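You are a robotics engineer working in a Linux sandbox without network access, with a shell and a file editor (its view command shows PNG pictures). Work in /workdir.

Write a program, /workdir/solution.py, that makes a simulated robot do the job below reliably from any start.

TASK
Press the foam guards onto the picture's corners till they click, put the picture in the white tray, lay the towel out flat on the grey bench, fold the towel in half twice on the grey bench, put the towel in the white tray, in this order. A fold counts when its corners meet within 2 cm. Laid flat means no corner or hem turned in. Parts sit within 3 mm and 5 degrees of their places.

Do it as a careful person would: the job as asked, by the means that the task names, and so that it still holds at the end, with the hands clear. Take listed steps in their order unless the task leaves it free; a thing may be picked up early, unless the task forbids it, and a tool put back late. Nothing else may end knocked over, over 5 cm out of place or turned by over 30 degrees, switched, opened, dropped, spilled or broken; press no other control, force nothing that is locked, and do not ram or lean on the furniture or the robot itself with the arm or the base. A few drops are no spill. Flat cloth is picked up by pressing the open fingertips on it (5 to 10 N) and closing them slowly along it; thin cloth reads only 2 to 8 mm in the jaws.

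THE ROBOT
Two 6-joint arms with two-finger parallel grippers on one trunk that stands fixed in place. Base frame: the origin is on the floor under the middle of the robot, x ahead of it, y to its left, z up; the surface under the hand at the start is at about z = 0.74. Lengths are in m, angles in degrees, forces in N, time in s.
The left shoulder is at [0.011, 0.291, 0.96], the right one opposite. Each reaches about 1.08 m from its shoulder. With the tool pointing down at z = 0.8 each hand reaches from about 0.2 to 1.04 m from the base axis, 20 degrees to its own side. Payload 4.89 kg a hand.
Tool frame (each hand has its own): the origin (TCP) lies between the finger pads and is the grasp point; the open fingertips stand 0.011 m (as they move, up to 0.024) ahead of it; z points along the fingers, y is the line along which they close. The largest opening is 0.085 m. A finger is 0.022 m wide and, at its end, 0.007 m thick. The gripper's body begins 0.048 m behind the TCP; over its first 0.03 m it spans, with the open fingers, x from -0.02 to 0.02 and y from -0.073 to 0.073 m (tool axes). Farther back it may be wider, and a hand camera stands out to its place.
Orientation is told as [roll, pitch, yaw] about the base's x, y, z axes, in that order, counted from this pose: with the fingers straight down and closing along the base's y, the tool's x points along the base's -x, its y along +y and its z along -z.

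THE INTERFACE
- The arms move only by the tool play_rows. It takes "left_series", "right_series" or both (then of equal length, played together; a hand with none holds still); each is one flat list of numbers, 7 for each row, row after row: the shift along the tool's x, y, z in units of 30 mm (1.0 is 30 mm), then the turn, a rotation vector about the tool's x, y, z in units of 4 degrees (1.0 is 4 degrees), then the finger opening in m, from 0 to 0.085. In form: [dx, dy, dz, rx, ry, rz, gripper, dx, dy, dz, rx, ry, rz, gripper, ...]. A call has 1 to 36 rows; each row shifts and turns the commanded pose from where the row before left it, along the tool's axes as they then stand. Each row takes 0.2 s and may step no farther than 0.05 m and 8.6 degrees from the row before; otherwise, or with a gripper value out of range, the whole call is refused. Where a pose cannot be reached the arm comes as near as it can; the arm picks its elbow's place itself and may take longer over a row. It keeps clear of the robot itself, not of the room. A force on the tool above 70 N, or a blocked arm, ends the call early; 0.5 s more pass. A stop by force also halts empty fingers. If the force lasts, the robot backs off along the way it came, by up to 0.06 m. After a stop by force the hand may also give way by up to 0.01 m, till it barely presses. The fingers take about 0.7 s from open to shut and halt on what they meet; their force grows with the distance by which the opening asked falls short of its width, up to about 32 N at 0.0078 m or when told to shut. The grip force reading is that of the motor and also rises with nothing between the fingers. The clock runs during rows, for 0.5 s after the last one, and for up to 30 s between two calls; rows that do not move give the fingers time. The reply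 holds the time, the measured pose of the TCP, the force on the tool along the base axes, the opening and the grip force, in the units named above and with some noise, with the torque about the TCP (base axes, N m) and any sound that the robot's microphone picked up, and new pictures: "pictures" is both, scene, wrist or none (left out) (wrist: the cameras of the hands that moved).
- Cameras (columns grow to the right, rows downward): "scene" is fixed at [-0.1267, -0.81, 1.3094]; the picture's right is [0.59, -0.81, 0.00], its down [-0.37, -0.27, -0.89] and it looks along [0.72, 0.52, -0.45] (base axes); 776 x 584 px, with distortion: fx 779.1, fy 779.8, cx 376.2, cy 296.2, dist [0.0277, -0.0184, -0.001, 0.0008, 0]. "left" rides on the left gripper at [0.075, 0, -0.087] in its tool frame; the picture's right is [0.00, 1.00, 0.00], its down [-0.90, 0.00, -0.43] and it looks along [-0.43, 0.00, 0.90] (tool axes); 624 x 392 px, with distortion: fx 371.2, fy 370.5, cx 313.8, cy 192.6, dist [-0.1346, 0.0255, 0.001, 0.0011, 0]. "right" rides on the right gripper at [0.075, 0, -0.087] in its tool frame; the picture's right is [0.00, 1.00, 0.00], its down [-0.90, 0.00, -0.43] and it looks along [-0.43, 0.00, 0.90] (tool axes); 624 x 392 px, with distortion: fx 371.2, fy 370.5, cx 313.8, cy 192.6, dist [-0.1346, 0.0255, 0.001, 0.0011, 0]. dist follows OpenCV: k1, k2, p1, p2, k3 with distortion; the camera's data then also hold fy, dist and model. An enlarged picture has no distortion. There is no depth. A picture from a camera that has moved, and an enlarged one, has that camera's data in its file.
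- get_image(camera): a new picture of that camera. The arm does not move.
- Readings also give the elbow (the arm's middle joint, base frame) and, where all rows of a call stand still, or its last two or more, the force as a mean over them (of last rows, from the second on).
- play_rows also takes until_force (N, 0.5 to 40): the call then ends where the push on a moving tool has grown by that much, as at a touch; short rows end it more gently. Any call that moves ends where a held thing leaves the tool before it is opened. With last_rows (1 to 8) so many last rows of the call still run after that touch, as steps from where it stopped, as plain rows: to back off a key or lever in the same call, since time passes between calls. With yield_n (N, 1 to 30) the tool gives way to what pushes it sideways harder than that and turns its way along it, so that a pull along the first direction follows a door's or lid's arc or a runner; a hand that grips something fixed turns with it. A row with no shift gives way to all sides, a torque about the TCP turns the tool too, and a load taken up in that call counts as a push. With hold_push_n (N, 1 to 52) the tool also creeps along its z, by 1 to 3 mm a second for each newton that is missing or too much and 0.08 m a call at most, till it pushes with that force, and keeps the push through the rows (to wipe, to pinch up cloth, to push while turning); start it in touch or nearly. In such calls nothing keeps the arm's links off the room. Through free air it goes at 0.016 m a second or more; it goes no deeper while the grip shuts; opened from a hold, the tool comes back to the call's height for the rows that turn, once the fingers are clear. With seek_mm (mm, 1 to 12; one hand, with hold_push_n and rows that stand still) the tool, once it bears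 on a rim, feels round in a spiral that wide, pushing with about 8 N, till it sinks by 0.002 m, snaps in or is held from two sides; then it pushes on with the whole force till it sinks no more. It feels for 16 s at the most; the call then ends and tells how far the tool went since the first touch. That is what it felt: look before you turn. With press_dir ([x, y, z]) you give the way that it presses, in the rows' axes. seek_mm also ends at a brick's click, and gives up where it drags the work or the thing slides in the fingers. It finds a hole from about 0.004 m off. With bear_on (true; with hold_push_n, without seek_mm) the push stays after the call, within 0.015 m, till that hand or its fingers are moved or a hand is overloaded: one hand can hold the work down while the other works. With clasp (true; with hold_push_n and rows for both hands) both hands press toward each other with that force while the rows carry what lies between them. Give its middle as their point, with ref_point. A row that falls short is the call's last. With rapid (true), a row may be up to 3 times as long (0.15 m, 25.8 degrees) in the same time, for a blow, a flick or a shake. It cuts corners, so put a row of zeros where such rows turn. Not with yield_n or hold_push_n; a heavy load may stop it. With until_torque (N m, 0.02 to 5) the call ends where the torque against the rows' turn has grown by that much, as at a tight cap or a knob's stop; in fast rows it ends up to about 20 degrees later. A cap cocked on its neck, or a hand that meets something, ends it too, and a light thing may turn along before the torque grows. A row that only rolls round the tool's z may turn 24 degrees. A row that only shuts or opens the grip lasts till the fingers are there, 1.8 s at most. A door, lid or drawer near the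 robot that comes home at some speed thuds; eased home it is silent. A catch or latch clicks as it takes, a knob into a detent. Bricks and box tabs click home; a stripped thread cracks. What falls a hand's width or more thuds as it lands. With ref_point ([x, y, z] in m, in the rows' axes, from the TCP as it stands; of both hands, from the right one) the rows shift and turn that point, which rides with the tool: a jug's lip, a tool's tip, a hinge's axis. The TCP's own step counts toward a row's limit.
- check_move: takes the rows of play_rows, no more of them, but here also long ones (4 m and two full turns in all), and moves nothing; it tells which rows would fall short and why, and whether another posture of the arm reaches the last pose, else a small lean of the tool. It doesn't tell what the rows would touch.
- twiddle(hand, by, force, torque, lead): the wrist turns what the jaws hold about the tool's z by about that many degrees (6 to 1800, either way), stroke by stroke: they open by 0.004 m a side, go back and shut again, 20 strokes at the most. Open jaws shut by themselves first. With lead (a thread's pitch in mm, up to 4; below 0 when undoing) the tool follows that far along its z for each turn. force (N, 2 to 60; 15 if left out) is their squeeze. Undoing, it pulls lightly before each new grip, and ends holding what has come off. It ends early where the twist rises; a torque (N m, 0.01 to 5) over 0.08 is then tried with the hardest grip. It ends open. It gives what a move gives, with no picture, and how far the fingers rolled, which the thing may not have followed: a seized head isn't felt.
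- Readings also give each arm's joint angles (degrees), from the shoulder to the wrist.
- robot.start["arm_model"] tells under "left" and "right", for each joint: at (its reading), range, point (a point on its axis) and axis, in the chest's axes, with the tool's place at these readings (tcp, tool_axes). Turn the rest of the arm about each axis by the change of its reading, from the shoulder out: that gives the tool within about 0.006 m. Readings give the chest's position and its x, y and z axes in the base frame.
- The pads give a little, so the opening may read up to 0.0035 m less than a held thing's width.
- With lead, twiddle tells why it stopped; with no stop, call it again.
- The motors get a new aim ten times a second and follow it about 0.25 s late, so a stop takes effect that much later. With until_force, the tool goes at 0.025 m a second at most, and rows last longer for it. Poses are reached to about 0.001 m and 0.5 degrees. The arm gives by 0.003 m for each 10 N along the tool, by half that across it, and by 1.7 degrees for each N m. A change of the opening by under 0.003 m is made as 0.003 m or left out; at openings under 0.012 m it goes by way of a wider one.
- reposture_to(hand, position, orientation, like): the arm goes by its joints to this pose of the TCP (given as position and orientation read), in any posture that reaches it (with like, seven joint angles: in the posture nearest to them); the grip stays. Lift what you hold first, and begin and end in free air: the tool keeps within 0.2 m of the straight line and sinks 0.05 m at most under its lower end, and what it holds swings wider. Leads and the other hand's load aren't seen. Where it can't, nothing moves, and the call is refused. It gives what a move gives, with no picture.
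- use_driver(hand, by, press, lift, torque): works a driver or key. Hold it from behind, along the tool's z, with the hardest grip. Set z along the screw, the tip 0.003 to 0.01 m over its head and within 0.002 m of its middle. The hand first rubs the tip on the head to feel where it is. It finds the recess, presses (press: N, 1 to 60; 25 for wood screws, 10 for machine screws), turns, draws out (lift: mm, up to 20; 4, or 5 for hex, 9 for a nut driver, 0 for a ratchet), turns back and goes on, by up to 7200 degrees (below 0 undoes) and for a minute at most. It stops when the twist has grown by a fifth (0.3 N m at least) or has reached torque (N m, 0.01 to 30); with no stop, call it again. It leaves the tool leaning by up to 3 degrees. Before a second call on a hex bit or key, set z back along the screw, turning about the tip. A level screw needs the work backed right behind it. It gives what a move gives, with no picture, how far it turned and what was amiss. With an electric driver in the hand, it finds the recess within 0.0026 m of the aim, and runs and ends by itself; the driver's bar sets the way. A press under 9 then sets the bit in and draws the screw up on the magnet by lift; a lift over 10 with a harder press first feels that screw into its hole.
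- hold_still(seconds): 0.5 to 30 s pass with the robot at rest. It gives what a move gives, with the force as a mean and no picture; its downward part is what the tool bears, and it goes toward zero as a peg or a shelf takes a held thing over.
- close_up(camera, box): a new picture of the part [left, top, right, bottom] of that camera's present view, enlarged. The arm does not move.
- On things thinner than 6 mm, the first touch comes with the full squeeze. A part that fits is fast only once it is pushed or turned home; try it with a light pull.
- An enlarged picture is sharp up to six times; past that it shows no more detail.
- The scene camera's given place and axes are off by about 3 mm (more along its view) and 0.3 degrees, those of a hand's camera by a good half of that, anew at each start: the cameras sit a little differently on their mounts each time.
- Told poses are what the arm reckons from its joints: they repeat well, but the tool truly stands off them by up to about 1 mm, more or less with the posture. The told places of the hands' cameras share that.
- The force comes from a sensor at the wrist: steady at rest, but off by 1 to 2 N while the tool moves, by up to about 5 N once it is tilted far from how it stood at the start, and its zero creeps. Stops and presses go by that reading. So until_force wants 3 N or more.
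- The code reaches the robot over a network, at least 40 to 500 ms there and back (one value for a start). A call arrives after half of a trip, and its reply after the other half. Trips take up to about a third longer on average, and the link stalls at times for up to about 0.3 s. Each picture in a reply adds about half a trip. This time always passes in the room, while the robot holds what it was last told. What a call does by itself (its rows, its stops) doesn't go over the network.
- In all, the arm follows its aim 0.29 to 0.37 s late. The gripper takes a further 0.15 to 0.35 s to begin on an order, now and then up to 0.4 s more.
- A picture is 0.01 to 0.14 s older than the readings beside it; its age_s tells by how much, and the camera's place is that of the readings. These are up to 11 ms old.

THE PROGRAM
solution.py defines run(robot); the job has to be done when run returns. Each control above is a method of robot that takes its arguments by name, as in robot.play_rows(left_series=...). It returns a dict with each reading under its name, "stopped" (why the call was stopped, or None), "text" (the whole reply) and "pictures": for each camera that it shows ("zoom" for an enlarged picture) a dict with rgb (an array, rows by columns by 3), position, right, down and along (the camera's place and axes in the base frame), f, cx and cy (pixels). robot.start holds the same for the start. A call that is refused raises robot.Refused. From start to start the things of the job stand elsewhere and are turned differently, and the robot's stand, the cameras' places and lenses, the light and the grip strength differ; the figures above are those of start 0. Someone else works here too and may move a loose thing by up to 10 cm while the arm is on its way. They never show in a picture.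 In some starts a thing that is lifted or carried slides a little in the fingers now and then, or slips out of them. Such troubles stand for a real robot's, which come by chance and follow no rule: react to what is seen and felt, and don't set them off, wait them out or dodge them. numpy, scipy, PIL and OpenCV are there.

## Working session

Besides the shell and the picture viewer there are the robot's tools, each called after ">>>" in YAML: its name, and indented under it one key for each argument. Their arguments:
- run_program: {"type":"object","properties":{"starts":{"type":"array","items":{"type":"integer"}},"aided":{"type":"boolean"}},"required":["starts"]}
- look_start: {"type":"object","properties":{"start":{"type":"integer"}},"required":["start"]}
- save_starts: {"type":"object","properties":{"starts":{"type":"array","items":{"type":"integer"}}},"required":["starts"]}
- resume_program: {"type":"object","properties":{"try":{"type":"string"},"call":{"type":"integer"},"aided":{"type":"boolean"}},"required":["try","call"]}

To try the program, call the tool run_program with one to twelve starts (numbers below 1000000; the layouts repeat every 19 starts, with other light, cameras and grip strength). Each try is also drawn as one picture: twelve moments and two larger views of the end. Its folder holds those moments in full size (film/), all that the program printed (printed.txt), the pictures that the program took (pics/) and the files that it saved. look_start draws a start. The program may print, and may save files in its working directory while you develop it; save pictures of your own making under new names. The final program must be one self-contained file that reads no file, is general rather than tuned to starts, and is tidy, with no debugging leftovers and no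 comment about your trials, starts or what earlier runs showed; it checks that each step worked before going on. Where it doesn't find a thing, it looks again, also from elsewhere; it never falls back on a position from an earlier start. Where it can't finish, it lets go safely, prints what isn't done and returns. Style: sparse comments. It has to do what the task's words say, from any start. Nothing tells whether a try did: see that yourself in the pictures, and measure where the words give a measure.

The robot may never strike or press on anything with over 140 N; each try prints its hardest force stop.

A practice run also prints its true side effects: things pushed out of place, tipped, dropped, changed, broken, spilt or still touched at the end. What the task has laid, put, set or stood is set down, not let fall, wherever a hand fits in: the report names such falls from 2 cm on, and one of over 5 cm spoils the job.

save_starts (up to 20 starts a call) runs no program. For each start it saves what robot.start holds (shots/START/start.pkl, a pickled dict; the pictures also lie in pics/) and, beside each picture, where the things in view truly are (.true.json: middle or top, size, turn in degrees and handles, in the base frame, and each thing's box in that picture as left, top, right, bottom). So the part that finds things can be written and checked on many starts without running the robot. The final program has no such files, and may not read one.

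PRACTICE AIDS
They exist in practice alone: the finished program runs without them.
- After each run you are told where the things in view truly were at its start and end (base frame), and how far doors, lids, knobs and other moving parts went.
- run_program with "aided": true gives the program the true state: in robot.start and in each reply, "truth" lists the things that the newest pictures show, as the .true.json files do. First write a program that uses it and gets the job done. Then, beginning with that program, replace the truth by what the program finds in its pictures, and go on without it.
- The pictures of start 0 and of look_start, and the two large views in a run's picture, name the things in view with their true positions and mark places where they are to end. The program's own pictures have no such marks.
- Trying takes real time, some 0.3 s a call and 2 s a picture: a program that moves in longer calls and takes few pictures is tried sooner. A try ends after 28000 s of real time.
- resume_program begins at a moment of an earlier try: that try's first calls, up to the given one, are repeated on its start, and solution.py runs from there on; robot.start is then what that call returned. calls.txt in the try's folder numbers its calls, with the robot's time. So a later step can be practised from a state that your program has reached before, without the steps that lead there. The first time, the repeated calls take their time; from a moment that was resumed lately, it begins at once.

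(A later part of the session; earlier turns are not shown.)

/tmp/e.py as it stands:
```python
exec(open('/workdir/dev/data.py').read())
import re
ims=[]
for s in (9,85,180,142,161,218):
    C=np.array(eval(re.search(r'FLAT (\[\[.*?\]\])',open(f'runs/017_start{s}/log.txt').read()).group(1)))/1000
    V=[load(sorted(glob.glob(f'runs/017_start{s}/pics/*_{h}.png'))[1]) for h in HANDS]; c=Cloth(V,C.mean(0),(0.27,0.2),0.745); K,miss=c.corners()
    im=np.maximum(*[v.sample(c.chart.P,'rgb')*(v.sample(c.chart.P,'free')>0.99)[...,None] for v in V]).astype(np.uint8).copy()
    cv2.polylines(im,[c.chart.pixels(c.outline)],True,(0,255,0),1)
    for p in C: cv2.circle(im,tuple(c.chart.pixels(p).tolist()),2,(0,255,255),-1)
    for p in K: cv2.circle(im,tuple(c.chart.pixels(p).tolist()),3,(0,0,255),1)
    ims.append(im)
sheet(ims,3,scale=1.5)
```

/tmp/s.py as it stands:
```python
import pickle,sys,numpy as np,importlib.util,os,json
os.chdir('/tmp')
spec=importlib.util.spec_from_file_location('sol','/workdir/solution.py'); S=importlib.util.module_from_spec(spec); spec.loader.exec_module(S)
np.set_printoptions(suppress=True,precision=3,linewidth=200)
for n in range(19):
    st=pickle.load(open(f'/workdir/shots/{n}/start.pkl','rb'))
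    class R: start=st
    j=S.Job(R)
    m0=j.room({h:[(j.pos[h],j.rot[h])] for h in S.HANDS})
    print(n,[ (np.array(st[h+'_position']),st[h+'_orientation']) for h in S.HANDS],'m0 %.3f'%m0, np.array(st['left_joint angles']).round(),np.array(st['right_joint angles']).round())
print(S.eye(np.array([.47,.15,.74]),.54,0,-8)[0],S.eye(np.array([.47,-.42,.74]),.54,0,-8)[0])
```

```bash
cd /workdir; for s in 17 19 21 23 24 25 26 27 31 32 35 37; do echo "== $s"; grep -E "FOLD2|lifted|carried .*SPREAD|BOXED" runs/067_start$s/log.txt | cut -c1-150; done; cat /tmp/bx.py; cat dev/e37.py
```

```text
== 17
 490.5 FOLD2 SPREAD 15 REL [[1, 4, 6], [3, 12, 22], [12, 0, 29]] seen [[-13, -139], [196, -139], [195, 3], [-4, 9]] c2 [-4, 2] open 0.26 top 0.778
 514.7 lifted 0.0116
 525.9 carried 0.0112 SPREAD 21 REL [[-3, 6, 12], [-14, 11, 25], [-7, -9, 45]]
 540.0 BOXED 171 SPREAD 18 REL [[-11, 3, 1], [-14, 12, 10], [-14, -2, 19]] c [-71, 80] open 0.24 top 0.798
== 19
 589.3 FOLD2 SPREAD 19 REL [[1, 3, 6], [7, 18, 10], [10, 9, 25]] seen [[-16, -139], [197, -144], [204, -3], [0, 14]] c2 [-8, 0] open 0.27 top 0.773
 613.1 lifted 0.0159
 624.7 carried 0.0136 SPREAD 17 REL [[0, 5, 13], [-4, 17, 23], [-7, 6, 36]]
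 638.7 BOXED 176 SPREAD 22 REL [[-6, -2, 3], [-5, 20, 1], [-6, 10, 12]] c [-90, 46] open 0.23 top 0.804
== 21
 473.4 FOLD2 SPREAD 22 REL [[-1, -8, 4], [-2, -15, 12], [-5, -21, 25]] seen [[-23, -135], [190, -147], [197, -1], [4, 10]] c2 [-1, 7] open 0.26 top 0.
 498.8 lifted 0.0148
 510.0 carried 0.0133 SPREAD 22 REL [[-4, -15, 10], [-6, -18, 15], [-6, -21, 9]]
 524.1 BOXED 179 SPREAD 36 REL [[-3, -18, 4], [-6, -22, 9], [-14, -33, 8]] c [-89, 82] open 0.23 top 0.801
== 23
 659.9 FOLD2 SPREAD 21 REL [[6, 1, 6], [-4, -6, 13], [0, -19, 21]] seen [[-10, -142], [202, -133], [200, 11], [-5, 7]] c2 [-3, 10] open 0.26 top 0.771
 686.7 lifted 0.0125
 697.5 carried 0.0113 SPREAD 21 REL [[-1, -1, 17], [-4, -8, 17], [-7, -20, 25]]
 711.3 BOXED 188 SPREAD 39 REL [[-8, 1, 3], [-21, -11, 2], [-25, -30, 8]] c [-67, 87] open 0.25 top 0.802
== 24
 661.7 FOLD2 SPREAD 28 REL [[5, 9, -5], [27, 7, -6], [7, 6, -10]] seen [[4, -146], [218, -123], [208, 24], [-3, 2]] c2 [2, 1] open 0.27 top 0.778
 685.0 lifted 0.012
 696.5 carried 0.0108 SPREAD 8 REL [[3, 6, -3], [4, -1, 1], [4, -3, -8]]
 713.2 BOXED 158 SPREAD 31 REL [[11, 11, 2], [31, 7, 7], [19, 7, 2]] c [-90, 65] open 0.25 top 0.803
== 25
 519.8 FOLD2 SPREAD 13 REL [[3, 2, 6], [9, 6, 13], [10, -7, 20]] seen [[-4, -147], [207, -135], [206, 5], [0, 9]] c2 [-5, 3] open 0.26 top 0.774
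 544.5 lifted 0.0107
 555.7 carried 0.0101 SPREAD 21 REL [[-2, 4, 14], [-6, -12, 50], [-12, -14, 43]]
 569.9 BOXED 180 SPREAD 22 REL [[-13, 3, 4], [-16, 12, 18], [-20, -9, 20]] c [-78, 62] open 0.23 top 0.799
== 26
 422.3 FOLD2 SPREAD 14 REL [[2, 1, 6], [10, 6, 14], [12, -8, 19]] seen [[-4, -147], [203, -136], [204, 3], [3, 5]] c2 [-7, 0] open 0.27 top 0.775
 449.4 lifted 0.0131
 461.1 carried 0.0122 SPREAD 35 REL [[11, 7, 15], [1, 4, 46], [-3, -26, 67]]
 475.2 BOXED 182 SPREAD 18 REL [[-1, 9, 5], [1, 15, 12], [-4, -2, 16]] c [-89, 73] open 0.24 top 0.796
== 27
 443.1 FOLD2 SPREAD 22 REL [[2, 1, 6], [12, -5, 13], [15, -16, 20]] seen [[6, -149], [211, -121], [192, 28], [0, 1]] c2 [-6, 4] open 0.27 top 0.772
 466.9 lifted 0.0132
 478.4 carried 0.0112 SPREAD 45 REL [[-6, -2, 6], [-9, -20, 34], [-9, -44, 42]]
 492.1 BOXED 167 SPREAD 40 REL [[-21, -4, 0], [-18, -11, 9], [-21, -34, 14]] c [-91, 76] open 0.23 top 0.801
== 31
== 32
 414.0 FOLD2 SPREAD 22 REL [[9, 6, 5], [18, 13, 12], [16, -3, 22]] seen [[-2, -152], [206, -133], [207, 8], [-9, 2]] c2 [-4, 0] open 0.27 top 0.779
 440.3 lifted 0.01
 452.7 carried 0.0095 SPREAD 25 REL [[-8, 1, 31], [-4, -1, 35], [-10, -23, 42]]
 467.4 BOXED 163 SPREAD 22 REL [[5, 10, 4], [6, 9, 12], [-1, -11, 19]] c [-76, 80] open 0.24 top 0.799
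== 35
 447.3 FOLD2 SPREAD 204 REL [[2, 0, 6], [4, 1, 14], [121, -164, 13]] seen [[5, -148], [212, -124], [204, 21], [-2, 1]] c2 [-4, 0] open 0.27 top 0.782
 472.6 lifted 0.0155
 483.4 carried 0.0118 SPREAD 77 REL [[-3, -3, 5], [-6, 0, 14], [-51, -57, -240]]
 497.4 BOXED 202 SPREAD 204 REL [[6, 9, 1], [5, 24, 13], [145, -125, 19]] c [-86, 57] open 0.26 top 0.827
== 37
 441.8 FOLD2 SPREAD 11 REL [[2, 5, 5], [1, 11, 13], [2, 3, 24]] seen [[-12, -137], [198, -135], [202, 0], [-3, 12]] c2 [-4, 2] open 0.26 top 0.774
 469.4 lifted 0.0123
 480.7 carried 0.0119 SPREAD 19 REL [[-2, 3, 9], [-5, 5, 17], [-14, -11, 40]]
 494.7 BOXED 183 SPREAD 13 REL [[-5, 2, 4], [-9, 10, 9], [-10, -3, 14]] c [-79, 72] open 0.24 top 0.796
import sys,glob,cv2,json,numpy as np
ims=[]
for d in sorted(glob.glob('/workdir/runs/%s_start*'%sys.argv[1]),key=lambda d:int(d.split('start')[1])):
    if 'BOXED' not in open(d+'/log.txt').read(): continue
    fs=[f for f in sorted(glob.glob(d+'/pics/*_right.json')) if (p:=json.load(open(f))['position'])[1]<-0.3 and 1.09<p[2]<1.11]
    im=cv2.imread(fs[-1][:-4]+'png')[0:330,130:500].copy()
    cv2.putText(im,d.split('start')[1],(4,22),0,0.8,(0,255,255),2); ims.append(im)
ims+=[ims[0]*0]*(-len(ims)%4)
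cv2.imwrite('/workdir/pics/m.png',np.vstack([np.hstack(ims[i:i+4]) for i in range(0,len(ims),4)]))
def rsnap(job, tag, h='right', box=(132, 40, 492, 392)):
    job.go({h: ()}, pictures='wrist'); z = job.robot.close_up(camera=h, box=list(box))['pictures']['zoom']['rgb']
    KNOWN.setdefault('snaps', []).append(cv2.putText(cv2.resize(np.ascontiguousarray(z[::-1, ::-1, :3]), (360, 352), interpolation=cv2.INTER_AREA), tag, (4, 18), 0, 0.6, (255, 255, 0), 2))
    S = KNOWN['snaps'] + [KNOWN['snaps'][0] * 0] * (-len(KNOWN['snaps']) % 4)
    cv2.imwrite('snaps.png', np.vstack([np.hstack(S[i:i + 4]) for i in range(0, len(S), 4)])[..., ::-1])
def run(robot):
    job = Job(robot); h = 'right'; job.grip[h] = 0.0; job.front = 0.32
    job.go({'left': (), 'right': ()}, pictures='both')
    t = KNOWN['white tray'][0]; job.tray = np.array([*t['centre'][:2], t['yaw']])
    t = KNOWN['picture'][0]; job.frame = np.array([*t['centre'][:2], t['yaw']])
    flip = min((90, -90), key=lambda f: np.abs(job.laying(f)[0][0][1] - job.rot[h]).sum())
    way, yaw = job.laying(flip); log('flip', flip, yaw); T = (*job.tray[:2], yaw)
    order = np.argsort(own()[:, 2])
    def shot(tag):
        rsnap(job, tag); log(tag, job.gap(h), ((own()[order] - at(T, TRAY_FLOOR)) @ turn(UP, yaw) * 1000).round().astype(int).tolist())
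    job.move(h, *way[:3], step=0.02); shot('touch')
    job.move(h, way[3], step=0.02); shot('low')
    job.move(h, *way[4:], step=0.02); shot('down')
    p = job.pos[h] - 0.06 * job.rot[h][:, 2]
    job.move(h, (None, None, 0.022)); shot('ajar')
    job.move(h, (None, None, 0.05), (), ()); shot('open')
    job.move(h, (p,), (at(p, 0.95),), step=0.025)
    P = place(T, (-0.05, 0.06), 0.76)
    for y, slant, rise in ((yaw - 90, 30, 0.18), (yaw - 90, 48, 0.14), (yaw, 35, 0.17)):
        pose = eye(P, rise, y, slant); log(job.ease(h, pose))
        job.travel({h: pose}); rsnap(job, 'side', box=(212, 40, 412, 236))
    shot = ((own()[order] - at(T, TRAY_FLOOR)) @ turn(UP, yaw) * 1000).round().astype(int).tolist(); log(shot)
V = 0
```

```bash
cd /workdir; cat /tmp/an.py; cat /tmp/fo.py; ls runs | tr '\n' ' ' | cut -c1-200; ls runs/067_start27/pics | tail -20 | tr '\n' ' '; nproc; free -g | head -2
```

```text
import sys,glob,json,os,re
os.chdir('/tmp')
src=''.join(open('/workdir/dev/%s.py'%p).read()+'\n\n' for p in 'base debug kin rig see things cloth scout rigid soft'.split())
exec(src)
sys.path.insert(0,'/tmp'); from hp import held
def load(stem,h,gap=OPEN,white=None,mount=np.zeros(6)):
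    pic=json.load(open(stem+h+'.json')); pic['rgb']=cv2.imread(stem+h+'.png')[...,::-1]
    A=np.array([pic['right'],pic['down'],pic['along']]); M=np.array([[0,1,0],[-0.9027,0,-0.4302],[-0.4302,0,0.9027]])
    R=A.T@M; p=np.array(pic['position'])-R@LENS
    pic.setdefault('dist',None)
    return View(pic,(p,R),gap,white,mount),p,R
def whites(d):
    return {h:load(sorted(glob.glob(d+'/pics/*_%s.json'%h))[1][:-len(h)-5],h)[0].white for h in HANDS}
def mounts(d):
    M={h:np.zeros(6) for h in HANDS}
    for l in open(d+'/log.txt'):
        if ' mount ' in l: M[l.split()[2]]+=np.array(l[l.index('[')+1:l.index(']')].split(),float)/1000
    return M
def states(d):
    L=open(d+'/log.txt').read().split('\n'); T=[json.loads(l) for l in open(d+'/truth.jsonl')]
    def tow(t):
        r=[x for e in T if e['t']<=t+0.06 for x in e['truth'] if x['name']=='towel']
        return np.array(r[-1]['own_corners'])
    S={}
    for l in L:
        w=l.split()
        if len(w)<2: continue
        if w[1]=='flat?':
            F=tow(float(w[0])); c=F.mean(0); ids=[int(np.argmax((F-c)[:,:2]@v)) for v in ((-1,1),(1,1),(1,-1),(-1,-1))]; S['flat']=F[ids]; S['yaw']=bearing(F[ids[1]]-F[ids[0]])
        if w[1] in('FOLD1','FOLD2','BOXED'): S[w[1]]=tow(float(w[0]))[ids]
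        if w[1]=='BOXED': S['byaw']=float(w[2])
    return S
import sys,json,glob,re,numpy as np
np.set_printoptions(suppress=True,linewidth=200)
rows=[]
for d in [x for a in sys.argv[1:] for x in sorted(glob.glob('/workdir/runs/%s_start*'%a))]:
    try: L=open(d+'/log.txt').read().split('\n'); T=[json.loads(l) for l in open(d+'/truth.jsonl')]
    except Exception: continue
    def tow(t):
        r=[x for e in T if e['t']<=t+0.06 for x in e['truth'] if x['name']=='towel']
        return np.array(r[-1]['own_corners'])*1000
    out=d.split('/')[-1].ljust(14); ids=None
    for l in L:
        w=l.split()
        if len(w)<2: continue
        if w[1]=='flat?':
            F=tow(float(w[0])); c=F.mean(0); ids=[int(np.argmax((F-c)[:,:2]@v)) for v in ((-1,1),(1,1),(1,-1),(-1,-1))]  # NL FL FR NR
            e=F[ids[1]]-F[ids[0]]; a=np.arctan2(e[1],e[0]); R=np.array([[np.cos(a),-np.sin(a)],[np.sin(a),np.cos(a)]])
        if w[1]=='scoop' and ids: out+=' g'+','.join('%.1f'%(float(x)*1000) for x in re.findall(r'\(([0-9.]+),',l))
        if w[1]=='FOLD1':
            C=tow(float(w[0]))[ids]; l1=(C[1]-C[0])[:2]@R; r1=(C[2]-C[3])[:2]@R
            out+=' id%d%d F1 L%3.0f %3.0f R%3.0f %3.0f z%2.0f %2.0f |'%(ids[0],ids[1],*l1,*r1,C[1,2]-740,C[2,2]-740)
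        if w[1]=='FOLD2':
            C=tow(float(w[0]))[ids]; D=(C[1:]-C[0])[:,:2]@R; sp=max(np.linalg.norm((a-b)[:2]) for a in C for b in C)
            out+=' F2 '+' '.join('(%3.0f %3.0f)'%tuple(x) for x in D)+' S%2.0f |'%sp; rows.append([*l1,*r1,*D.ravel()])
        if w[1]=='BOXED':
            C=tow(float(w[0]))[ids]; b=np.radians(float(w[2])); D2=(C[1:]-C[0])[:,:2]@np.array([[np.cos(b),-np.sin(b)],[np.sin(b),np.cos(b)]]); sp=max(np.linalg.norm((a-b)[:2]) for a in C for b in C)
            out+=' d '+' '.join('(%3.0f %3.0f)'%tuple(x) for x in D2-D)+' S%2.0f'%sp
    print(out)
if rows: print('mean',np.mean(rows,0).round(),'sd',np.std(rows,0).round())
002_start0 003_start7 004_start0 004_start7 004_start9 005_start104 005_start123 005_start142 005_start161 005_start180 005_start199 005_start218 005_start28 005_start47 005_start66 005_start85 005_st
182_right.json 182_right.png 189_left.json 189_left.png 192_left.json 192_left.png 192_right.json 192_right.png 194_left.json 194_left.png 199_left.json 199_left.png 205_left.json 205_left.png 206_left.json 206_left.png 206_right.json 206_right.png 206_scene.json 206_scene.png 2
               total        used        free      shared  buff/cache   available
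Mem:               3           0           3           0           0           3
```

```bash
cd /workdir; ls -d runs/06* | sed 's/runs\///' | tr '\n' ' '; ls runs/06*/snaps.png; cat runs/068_start27/log.txt | cut -c1-200; cat dev/e38.py
```

```text
060_start1 060_start10 060_start11 060_start12 060_start13 060_start14 060_start15 060_start16 060_start17 060_start3 060_start5 060_start9 061_start16 062_start16 063_start16 064_start3 065_start3 066_start3 067_start17 067_start19 067_start21 067_start23 067_start24 067_start25 067_start26 067_start27 067_start31 067_start32 067_start35 067_start37 068_start27 069_start25 runs/061_start16/snaps.png
runs/062_start16/snaps.png
runs/064_start3/snaps.png
runs/066_start3/snaps.png
runs/068_start27/snaps.png
runs/069_start25/snaps.png
 479.4 flip 90 -193.0
 482.3 touch 0.0112 [[111, -12, 207], [106, -14, 212], [102, -32, 240], [102, -55, 249]]
 486.4 low 0.0112 [[-16, 61, 99], [-22, 60, 105], [-31, 44, 132], [-33, 21, 143]]
 488.8 down 0.0112 [[-48, 79, 68], [-54, 79, 73], [-64, 64, 100], [-68, 41, 112]]
 491.2 ajar 0.022 [[-48, 78, 65], [-55, 79, 73], [-68, 59, 107], [-68, 42, 110]]
 494.2 open 0.0505 [[-75, 79, 3], [-73, 80, 62], [-53, 72, 70], [-56, 52, 80]]
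 496.3 0.05352787084273231
 503.2 0.040397838480360916
 506.1 0.011023366153088006
 516.5 [[-74, 80, 3], [-92, 78, 3], [-90, 70, 12], [-93, 45, 18]]
def rsnap(job, tag, h='right', box=(132, 40, 492, 392)):
    job.go({h: ()}, pictures='wrist'); z = job.robot.close_up(camera=h, box=list(box))['pictures']['zoom']['rgb']
    KNOWN.setdefault('snaps', []).append(cv2.putText(cv2.resize(np.ascontiguousarray(z[::-1, ::-1, :3]), (360, 352), interpolation=cv2.INTER_AREA), tag, (4, 18), 0, 0.6, (255, 255, 0), 2))
    S = KNOWN['snaps'] + [KNOWN['snaps'][0] * 0] * (-len(KNOWN['snaps']) % 4)
    cv2.imwrite('snaps.png', np.vstack([np.hstack(S[i:i + 4]) for i in range(0, len(S), 4)])[..., ::-1])
def run(robot):
    job = setup(robot); h = 'right'
    side, depth, B0, B1, B2, drag, zend, film = V
    job.look(h, (0.55, -0.45, 0.75), 0.45, 0)
    t = KNOWN['white tray'][0]; job.tray = np.array([*t['centre'][:2], t['yaw']])
    t = KNOWN['picture'][0]; job.frame = np.array([*t['centre'][:2], t['yaw']])
    job.front = KNOWN['grey bench'][0]['top'][0] - 0.4; job.plan_lane(); job.towel = namedtuple('T', 'centre')(np.array([job.near + 0.1, job.lane + 0.07, 0.75]))
    near_right, far_right, far_left, near_left = job.see_towel(BENCH + 0.012).corners()[0]
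    y0 = bearing(far_left - near_left)
    yaw = job.tray[2] + 90 * np.sign(local(job.tray, job.frame)[1]); T = (*job.tray[:2], yaw)
    C = own(); order = np.argsort(C[:, 2]); a = (C[order[1:]] - C[order[0]]) @ turn(UP, y0)
    g = np.array([0.207 - depth, -0.148 + side, 0]); mid = np.array([0.1035, -0.074, 0])
    phi = bearing(g - mid) * 0.8; L = (g @ heading(phi))
    def poses(pose, flip, steps):
        d, R = -heading(pose[2] + phi), tilt(down(pose[2] + flip), -heading(pose[2]), 33)
        return [tip_at(place(pose, g[:2], z) + run * d, tilt(R, d, -b)) for run, z, b in steps]
    up = ((0.015, 0.79, 0.2 * B0), (0.12, 0.92, B0), (0.15, 1.03, B0))
    lay = ((L + drag, 1.043, B0), (L + drag, TRAY_FLOOR + L + 0.02, B0), (L, TRAY_FLOOR + L - 0.025, B0), (0.035, zend + 0.03, B1), (0.012, zend + 0.005, (B1 + B2) / 2), (0.005, zend, B2))
    goal = at(place(T, (-0.085, 0.074)), yaw)
    start = at(place(at(far_right, y0), (-0.207, 0.148)), y0)
    ease, flip = max((min(job.ease(h, *poses(start, f, up), *poses(goal, f, lay)), 0.02), f) for f in (90, -90))
    def shot(tag):
        job.go({'left': (), 'right': ()}, pictures='wrist'); C = own()[order]
        log(tag, job.gap(h), (local(T, C[0]) * 1000).round(), round(C[0, 2], 3), ((C[1:] - C[0]) @ turn(UP, yaw) * 1000).round().astype(int).tolist())
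        if film: rsnap(job, tag, 'left', (152, 0, 472, 313))
    job.scoop({h: (far_right + side * heading(y0 + 90), heading(y0), down(y0 + flip))}, depth, 8, 10, 4)
    job.move(h, *poses(start, flip, up), step=0.025)
    way = poses(goal, flip, lay)
    job.move(h, way[0], (), (), step=0.025)
    job.travel({'left': eye(at(job.tray, 0.83), 0.22, -90, 58)})
    job.move(h, way[1], step=0.02); shot('hang')
    job.move(h, way[2], step=0.02); shot('touch')
    job.move(h, ((way[2][0] + way[3][0]) / 2,), step=0.02); shot('half')
    job.move(h, way[3], step=0.02); shot('low')
    job.move(h, *way[4:], step=0.02); shot('down')
    p = job.pos[h] - 0.06 * job.rot[h][:, 2]
    job.move(h, (None, None, 0.05), (), ()); shot('open')
    job.move(h, (p,), (at(p, 0.95),), step=0.025); shot('free')
    view = job.look(h, at(job.tray, 0.78), 0.32, yaw); rsnap(job, 'end', box=(152, 0, 472, 313))
    C = own(); D = (C[order[1:]] - C[order[0]]) @ turn(UP, yaw)
    log('V', V, 'ease %.3f' % ease, flip, round(yaw), 'from', mm(a), 'DELTA', mm(D - a), spread()[0], 'c', mm(local(T, C[order[0]])), (C[order, 2] * 1000).round(), towel_fact())
V = (0.03, 0.055, 30, 10, 3, 0.04, 0.80, 1)
```

View /workdir/runs/068_start27/snaps.png

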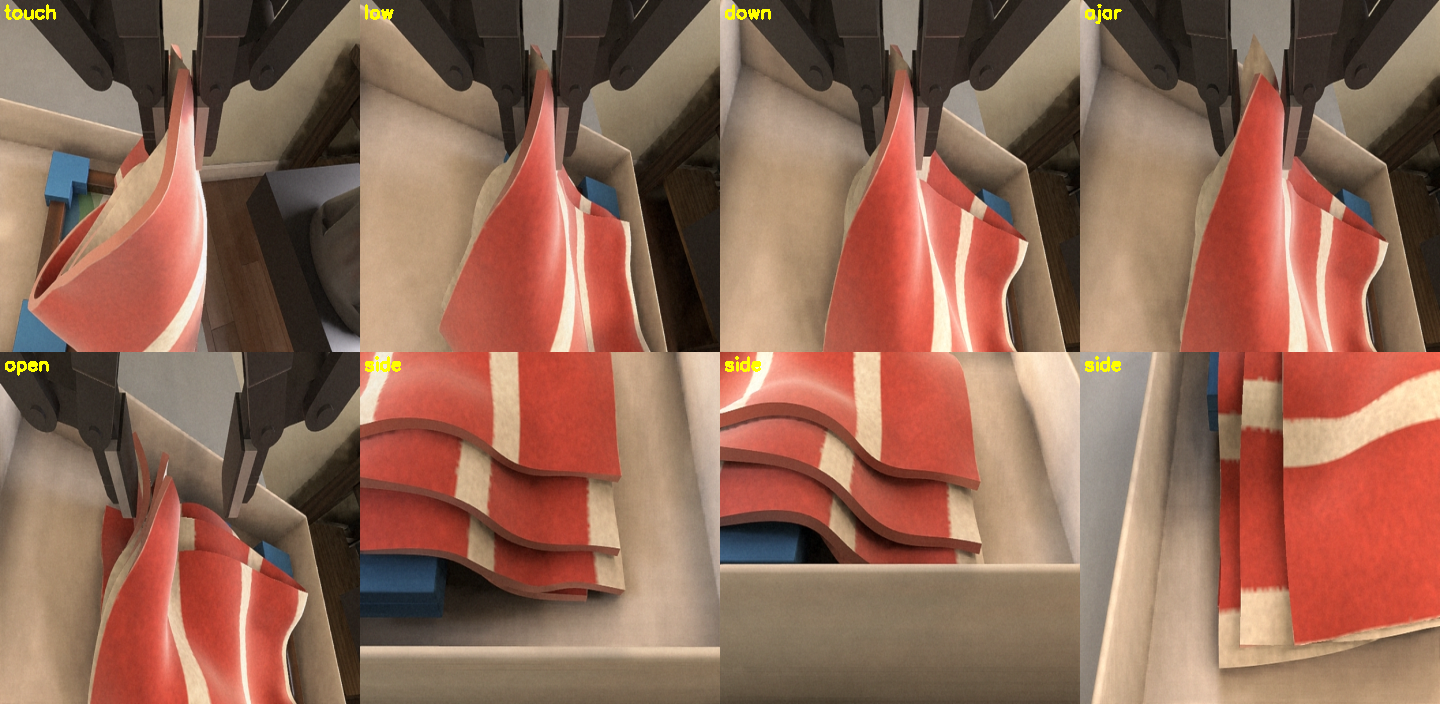

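```bash
cd /workdir/dev; for e in e10 e11 e12 e13 e14 e15 e16 e22 e23 e24 e25 e26 e27 e28 e29 e30 e31 e32 e33 e34 e35 e36; do echo "== $e: $(grep -oE 'job\.(pinch|scoop|box_towel|fold_[a-z]+|take_guard|set_guard|lay_flat|restore_board|box_picture)|def [a-z_]+' $e.py | sort | uniq | tr '\n' ' ')"; done; grep -h -E "^[0-9. ]+ V " ../runs/0[2-6]*/log.txt | cut -c8-170 | tail -42
```

```text
== e10: def clear_z def flat def lay def look def run def spread def tipw def view 
== e11: def run 
== e12: def run 
== e13: def run 
== e14: def run 
== e15: def eye def keep def one def rect def run 
== e16: def note def run def variant 
== e22: def gather def pose def run 
== e23: def gather def pose def run 
== e24: def run job.scoop 
== e25: def run job.box_towel job.fold_across job.fold_lengthwise 
== e26: def jaw def run def shot job.scoop 
== e27: def jaw def pose def run def shot 
== e28: def run def shot job.scoop 
== e29: def run 
== e30: def jaw def rsnap def run def shot job.scoop 
== e31: def run 
== e32: def poses def run def shot job.scoop 
== e33: def poses def run def shot def snap_top def trial job.scoop 
== e34: def legs def run def trial job.scoop 
== e35: def poses def run def shot job.scoop 
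== e36: def run 
V (3, 0, 0.0)
V (3, 1, 0.0)
V (0, 1, 0.04)
V (0, 0, 0.036)
V (0, 1, 0.028)
V (1, 1, 0.036)
V (0, 1, 0.0)
V (1, 0, 0.0)
V (1, 1, 0.0)
V (2, 0, 0.0)
V (0, 0, 0.0)
V 0.035 27 27 7 gap 0.008 hang dz [-28.0, -28.0, 19.0] delta [[9, -19], [36, -30], [82, -71]] moved [15, 45] SPREAD 107 REL [[12, -20, 0], [39, -18, 0], [87, -63, 
V 0.025 40 40 7 gap 0.0865 hang dz [0.0, 0.0, 14.0] delta [[-3, -4], [-3, -2], [-2, -2]] moved [3, -1] SPREAD 100 REL [[14, -27, 0], [39, -17, 0], [85, -52, 7]]
V 0.035 27 5 7 gap 0.0105 hang dz [15.0, -10.0, -7.0] delta [[66, 19], [14, 7], [-18, 63]] moved [67, -9] SPREAD 80 REL [[80, -8, 9], [52, -10, 4], [70, 38, 14]]
V 0.03 10 10 7 gap 0.0112 hang dz [86.0, 29.0, 31.0] delta [[64, -35], [98, -17], [55, -41]] moved [-77, 88] SPREAD 152 REL [[144, -43, -4], [150, -27, -4], [125, 
V 0.035 27 27 7 gap 0.0127 hang dz [1.0, 2.0, 18.0] delta [[1, 31], [-8, 31], [-19, 44]] moved [34, -47] SPREAD 54 REL [[4, 30, -1], [-5, 43, -1], [-14, 52, 1]]
V 0.025 40 40 7 gap 0.016 hang dz [-8.0, -1.0, 19.0] delta [[-8, 5], [-6, 6], [-2, -11]] moved [-14, -2] SPREAD 50 REL [[-4, 35, -1], [-11, 49, 1], [-16, 41, 5]]
V 0.035 27 5 7 gap 0.0168 hang dz [-36.0, -30.0, -8.0] delta [[-3, 28], [1, 30], [-2, 22]] moved [1, -19] SPREAD 80 REL [[-7, 63, 0], [-10, 79, 3], [-18, 63, 9]]
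V (0.065, 10, 0.011, 8, 0.047, 27, 0.79, 0.01) gap 0.0145 lifted [[-12, -4, 4], [-18, 10, 11], [-18, 10, 25]] down [[-9, 4, 12], [-18, 13, 22], [-16, 11, 39]] DELT
V (0.045, 27, 0.011, 7, 0.047, 0, 0.79, 0.01) gap 0.0085 lifted [[3, -1, 15], [19, 17, 24], [23, 14, 34]] down [[9, 1, 21], [18, 18, 30], [25, 16, 41]] DELTA [[-12
V (0.045, 27, 0.011, 7, 0.047, 27, 0.79, 0.01, 0.03) gap 0.0085 lifted [[-3, 1, 11], [3, 19, 24], [1, 15, 33]] down [[-10, -6, 16], [-11, 16, 22], [-11, 5, 46]] DE
V (0.045, 27, 0.047, -55, 27, 0.79, 0.0) ease 0.008 -158 gap 0.0088 lifted [[17, -1, 12], [39, 13, 0], [51, 8, 7]] down [[-50, 144, 51], [-46, 164, 61], [-44, 152,
V (0.035, 27, 0.03, -30, 27, 0.79, 0.0) ease 0.008 -158 gap 0.0085 lifted [[71, -13, 191], [79, 0, 194], [87, -6, 203]] down [[-89, 13, 40], [-93, 28, 43], [-95, 1
V (0.045, 27, 0.078, -10, 27, 0.796, 0.0) ease 0.010 22 gap 0.0125 lifted [[-21, 7, 155], [1, 54, 162], [16, 54, 166]] down [[-97, 7, 3], [-98, 50, 21], [-113, 61,
V (0.09, 0.065, 30, 50, 0.043, 0.033, 0.033, -5, 42, 0.028) DELTA [[0, 3], [0, 2], [-5, -4]] SPREAD 14 REL [[3, 2, 5], [3, 14, 10], [0, 4, 18]] c2 [-37, 16]
V (0.1, 0.065, 48, 50, 0.043, 0.035, 0.033, -10, 35, 0.022) DELTA [[-67, 236], [-69, 239], [-83, 233]] SPREAD 259 REL [[-64, 235, -2], [-66, 251, -1], [-78, 241, 9
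V (0.06, 10, 0.011, 8, 0.05, 20, 35, 0.06) ease 0.010 22 gap 0.0147 lifted [[-1, 4, 9], [0, 12, 30], [23, 5, 47]] down [[1, 5, 7], [-3, 15, 30], [15, 9, 53]] DELTA
V (0.02, 0, 0.06, 30, 0.02, 75, 50, 0.035, 1) ease 0.008 -158 DELTA [[-4, -4], [-9, -9], [-13, -15]] SPREAD 16 c [-60, 66] [777. 782. 792. 794.] open 0.23 top 0.80
V (0.02, 0, 0.06, 30, 0.015, 75, 55, 0.035, 0.004, 1) ease 0.008 -158 DELTA [[-16, 2], [-28, -1], [-31, -5]] SPREAD 23 c [-45, 69] [778. 776. 796. 800.] open 0.23 
V (0.02, 0.06, 30, 0.015, 75, 60, 0.07, 0, 1) ease 0.010 22 DELTA [[-2, 2], [-4, 2], [-9, -2]] SPREAD 11 c [-72, 67] [747. 752. 759. 765.] open 0.23 top 0.799
V (0.02, 0.06, 30, 0.035, 75, 55, 0.065, 0, 0) ease 0.001 22 DELTA [[-6, 0], [-7, 1], [-13, -6]] SPREAD 15 c [-86, 75] [747. 752. 759. 764.] open 0.24 top 0.795
V (0.026, 0.066, 25, 0.03, 75, 60, 0.07, 0, 0) ease 0.010 22 DELTA [[-36, -7], [-41, -7], [-43, -11]] SPREAD 36 c [-61, 76] [747. 747. 753. 762.] open 0.24 top 0.7
V (0.022, 0.042, 0.068, 55, 0.072, 0.024, 45, 0.008, 75, 55, 0.025, 0.015, 1) 22 DELTA [[32, -4], [3, 128], [-6, 135]] SPREAD 140 c [398, 1085] [ 3. 12. 15.  9.] o
V (0.022, 0.042, 0.068, 55, 0.072, 0.024, 45, 0.008, 75, 55, 0.025, 0.015, 1) -158 DELTA [[-154, 40], [-168, 36], [-180, 21]] SPREAD 172 c [43, 27] [754. 767. 773.
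V (0.02, 0.06, 30, 80, 30, 5, 0.07, 0.015, 1) ease -0.000 90 22 from [[1, 1], [5, 6], [9, -1]] DELTA [[-9, -8], [-13, -5], [-18, -8]] SPREAD 12 c [-86, 71] [747. 7
V side 0.085 0.055 0 0.095 40 15 5 0.06 0.015 ease 0.020 from [[1, 1], [5, 6], [9, -1]] DELTA [[6, 14], [6, 10], [3, 12]] SPREAD 19 c [-3, -17] [743. 746. 754. 763
V 0.035 0.185 0.055 40 10 0.06 0.02 from [[1, 1], [5, 6], [9, -1]] DELTA [[0, 9], [-4, -3], [-10, -8]] SPREAD 19 c [-1, -1] [743. 749. 757. 762.] open 0.27 top 0.7
V 0.035 0.185 0.055 40 10 0.06 0.02 from [[1, 10], [1, 3], [-1, -9]] DELTA [[-1, 1], [-1, -22], [0, -26]] SPREAD 46 c [3, 0] [743. 749. 757. 761.] open 0.29 top 0.
V 0.035 0.185 0.055 40 10 0.06 0.02 from [[0, 11], [0, -19], [-1, -35]] DELTA [[3, -2], [0, -31], [0, -29]] SPREAD 73 c [-3, 9] [743. 749. 759. 763.] open 0.31 top
V (0.02, 0.06, 30, 0, 18, 7, 3, 0.07, 0.015, -5) ease 0.020 90 -163 from [[-2, 6], [3, 2], [8, -10]] DELTA [[-1, -1], [-5, 0], [-10, -2]] SPREAD 17 c [-94, 68] [74
V (0.02, 0.06, 30, 0, 18, 7, 3, 0.07, 0.015, 0) ease 0.020 90 -163 from [[-2, 6], [3, 2], [8, -10]] DELTA [[0, -4], [-1, 1], [-9, -6]] SPREAD 19 c [-94, 76] [747. 
V (0.03, 0.055, 30, 10, 3, 0.04, 0.8, 1) ease -0.073 90 -180 from [[3, 2], [9, 6], [10, -7]] DELTA [[-6, 25], [-17, 22], [-27, 14]] SPREAD 29 c [-92, 54] [747. 748
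```

```bash
cd /workdir/dev; cat e28.py | cut -c1-220; grep -l "V (0.09, 0.065" ../runs/*/log.txt; grep -l "V (0.1, 0.065" ../runs/*/log.txt; cat e29.py | cut -c1-200
```

```text
def run(robot):
    job = setup(robot); h = 'right'
    side, depth, phi, drag, b0, b1, zend, mode, film = V
    job.look(h, (0.5, -0.45, 0.75), 0.45, 0)
    t = KNOWN['white tray'][0]; job.tray = np.array([*t['centre'][:2], t['yaw']])
    t = KNOWN['picture'][0]; job.frame = np.array([*t['centre'][:2], t['yaw']])
    job.look(h, (0.5, 0, 0.75), 0.45, 0)
    yaw = job.tray[2] + 90 * np.sign(local(job.tray, job.frame)[1]); T = (*job.tray[:2], yaw)
    C = own(); order = np.argsort(C[:, 2]); c = np.array([C[:, 0].min(), C[:, 1].max(), BENCH])
    a = C[order[1:]] - C[order[0]]
    rel = lambda: ((own()[order] - job.tip(h)) @ job.rot[h] * 1000).round().astype(int).tolist()
    e, d = X, heading(-phi)
    g = -side * Y + depth * e
    L = (np.array([0.207, -0.148, 0]) - g) @ d
    plans = []
    for flip in (90, -90):
        R = down(flip); spin = turn(UP, yaw)
        hold = lambda b, R=R: tilt(tilt(R, e, 90), d, -b)
        G = place(T, np.array([-0.12, 0.078]) + g[:2])
        zp = zend + TRAY_FLOOR - PILE
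        way = [tip_at(at(G + s * spin @ d, PILE + z), spin @ hold(b)) for s, z, b in ((L + drag, L + 0.08, b0), (L + drag, L + 0.02, b0), (L + drag - 0.015, L - 0.015, b0), (drag + 0.03, max(zp, 0.02) + 0.03, (b0 + 3 * b
        S = spin @ tilt(R, e, 4); E = spin @ e; W = np.linspace(0.012, depth + 0.012, 9)
        undo = [(at(G, TRAY_FLOOR + mode / 1000) - E * w / 2 - tip_lead(w) * S[:, 2], S) for w in W]
        lift = [tip_at(at(c + g + s * d, z), hold(b)) for s, z, b in ((0.015, 0.79, 57), (0.13, 0.92, b0), (0.17, 0.78 + L + 0.06, b0))]
        plans.append((min(job.ease(h, *way, *lift, *undo, (c, tilt(R, e, 33))), 0.01), R, way, lift, undo))
    ease, R, way, lift, undo = max(plans, key=lambda p: p[0])
    def shot(tag):
        if film: job.go({'left': ()}, pictures='wrist'); snap(job, tag, (192, 20, 432, 226))
    job.scoop({h: (c - side * Y, -e, R)}, depth, 8, 10, 4)
    job.move(h, *lift, step=0.025, pictures='wrist' if film else 'none')
    if film: log('lifted', job.gap(h), rel())
    job.move(h, way[0], (), step=0.025)
    if film: job.travel({'left': eye(at(job.tray, 0.79), 0.24, -70, 50)})
    job.move(h, *way[1:], step=0.02, pictures='wrist')
    log('down', job.gap(h), rel(), job.force(h)); shot('down')
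    if mode:
        job.move(h, undo[0], (), step=0.01); shot('low')
        job.move(h, *[(*p, w) for p, w in zip(undo, [*W[1:], W[-1]])], ()); shot('open')
        job.move(h, (job.pos[h] + 0.03 * UP,), (at(job.pos[h], 0.95),), step=0.02)
    else:
        p = job.pos[h] - 0.06 * job.rot[h][:, 2]
        job.move(h, (None, None, 0.05), (), ()); shot('open')
        job.move(h, (p,), (at(p, 0.95),), step=0.025)
    shot('free')
    job.look(h, at(job.tray, 0.78), 0.26, yaw)
    C = own(); D = (C[order[1:]] - C[order[0]]) @ turn(UP, yaw)
    log('V', V, 'ease %.3f' % ease, round(yaw), 'DELTA', mm(D - a), spread()[0], 'c', mm(local(T, C[order[0]])), (C[order, 2] * 1000).round(), towel_fact())
V = (0.026, 0.066, 25, 0.03, 75, 60, 0.07, 0, 0)
../runs/042_start16/log.txt
../runs/043_start16/log.txt
def run(robot):
    job = setup(robot); h = 'right'
    job.look(h, (0.5, -0.45, 0.75), 0.45, 0)
    t = KNOWN['white tray'][0]; job.tray = np.array([*t['centre'][:2], t['yaw']])
    t = KNOWN['picture'][0]; job.frame = np.array([*t['centre'][:2], t['yaw']])
    job.board = np.array([0.45, 0.3, 0])
    goal = np.array([*place(job.tray, (0, 0.063 * V))[:2], job.tray[2]])
    plans = []
    for grip, flip in itertools.product(range(4), (0, 180)):
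        a, b = bar_grips(job.frame)[grip], bar_grips(goal + (0, 0, flip))[grip]
        plans.append((apart(b[0], job.tray) - 20 * min(job.ease(h, a, b), 0) + 1e-4 * abs(wrap(lean_and_yaw(b[1])[1])), grip, flip))
    _, grip, flip = min(plans)
    log(job.grip_frame(h, grip)); z = job.pos[h][2]
    p, R = bar_grips(goal + (0, 0, flip))[grip]
    job.move(h, (job.pos[h] + 0.08 * UP,), (at(p, z + 0.08), R), step=0.03)
    job.move(h, (at(p, z - 0.003),), until_force=5)
    job.move(h, (None, None, 0.034), (), (at(p, 0.9),))
    job.look(h, (0.5, -0.45, 0.75), 0.45, 0)
    log(fact(job, 'picture'), job.tray)
V = 1
```

```bash
cd /workdir/dev; cat e27.py | cut -c1-260; cat ../runs/042_start16/log.txt | cut -c1-220;  cat ../runs/043_start16/log.txt | cut -c1-220
```

```text
def jaw(p, R0, way, lean, opening):
    R = tilt(R0, way, lean)
    s, c = math.sin(math.radians(lean)), math.cos(math.radians(lean))
    return np.asarray(p, float) + (way * c + UP * s) * opening / 2 - tip_lead(opening) * R[:, 2], R
def run(robot):
    job = setup(robot); h = 'right'
    side, seq = V
    job.look(h, (0.5, job.lane, 0.75), 0.35, 0)
    C = own(); c = np.array([C[:, 0].min(), C[:, 1].max(), BENCH]); along = X
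    order = np.argsort(C[:, 2]); log('before', ((C[order] - c) * 1000).round().astype(int).tolist())
    R = down(90)
    job.travel({'left': eye(c + 0.035 * X + 0.025 * UP, 0.07, -90, 73)})
    def shot(tag):
        job.go({'left': ()}, pictures='wrist'); snap(job, tag, (222, 62, 402, 216)); log(tag, job.gap(h), ((own()[order] - c)[:, ::2] * 1000).round().astype(int).tolist(), job.force(h))
    def pose(lx, lz, lean, w):
        return (*jaw(c - side * Y + lx / 1000 * along + lz / 1000 * UP, R, along, lean, w / 1000), w / 1000)
    p, S, w = pose(*seq[0]); job.travel({h: (p + 0.05 * UP, S, w)}); job.move(h, (p,), (), (), step=0.01)
    for k, (a, b) in enumerate(zip(seq, seq[1:])):
        n = max(2, int(np.abs(np.array(b) - a).max() / 3.5))
        P = [pose(*(np.array(a) + (np.array(b) - a) * t)) for t in np.linspace(0, 1, n + 1)]
        job.move(h, *[(p, S, ask[2]) for (p, S, _), ask in zip(P, P[1:] + P[-1:])], ())
        if k > 1: shot(str(b))
V = (0.022, [(-8, 0.7, 7, 80), (4, 0.7, 7, 80), (6.5, 7, 5, 75), (12, 17, 3, 65), (21, 28, 0, 55), (32, 35, 0, 45), (31, 20, 0, 45), (32, 6, 20, 42), (36, 5, 35, 25), (36, 5, 35, 6)])
 395.3 scoop [(0.0125, 0.7466)]
 400.7   ! 7 left hand out of reach, approached as far as the arm can: row 15 (row 15: the arm would meet the robot's body; short by 0.02 m and 6.0 degrees)
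 400.7 room 0.18639945430853638 0.018481041429455076 [[-126, -70, 196], [-125, -66, 191], [-114, -68, 186], [-120, -58, 181]]
 401.8   ! 8 left hand out of reach, approached as far as the arm can: row 1 (row 1: the arm would meet the robot's body; short by 0.014 m and 2.0 degrees)
 401.8 in [[-126, -72, 196], [-125, -67, 190], [-115, -69, 186], [-119, -59, 180]] [ 0.7  1.  -1. ]
 404.5 shut 0.0 [[-126, -72, 196], [-125, -67, 190], [-115, -69, 186], [-119, -59, 180]] [ 0.7  1.  -1.1]
 417.6 hang 0.0 [[-8, -199, 306], [-4, -197, 300], [6, -202, 295], [-3, -199, 287]]
 422.5 down 0.0 [[-8, -50, -12], [-4, -45, -14], [6, -45, -21], [-4, -38, -24]]
 431.1 V (0.09, 0.065, 30, 50, 0.043, 0.033, 0.033, -5, 42, 0.028) DELTA [[0, 3], [0, 2], [-5, -4]] SPREAD 14 REL [[3, 2, 5], [3, 14, 10], [0, 4, 18]] c2 [-37, 16]
 399.5 scoop [(0.0085, 0.7476)]
 406.6 room 0.04385703811942109 0.03452999482151187 [[-12, 28, 36], [-15, 20, 32], [-25, 9, 16], [-16, 3, 14]]
 408.7 in [[-20, 34, -7], [-23, 25, -18], [-35, 14, -33], [-24, 9, -38]] [-0.1 -0.5  1.3]
 425.4 shut 0.0067 [[-24, 30, -9], [-18, 4, -16], [-32, 3, -37], [-24, -1, -40]] [ 0.6 -0.9  2.3]
 439.4 hang 0.0065 [[101, -60, 208], [-20, 5, -14], [-28, 15, -30], [-25, -1, -38]]
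 450.3 down 0.006 [[103, -147, 122], [-25, 10, -11], [-38, 17, -23], [-22, -1, -37]] [0.008, -0.101] -158.0
 457.1 V (0.1, 0.065, 48, 50, 0.043, 0.035, 0.033, -10, 35, 0.022) DELTA [[-67, 236], [-69, 239], [-83, 233]] SPREAD 259 REL [[-64, 235, -2], [-66, 251, -1], [-78, 241, 9]] c2 [2, -165]
```

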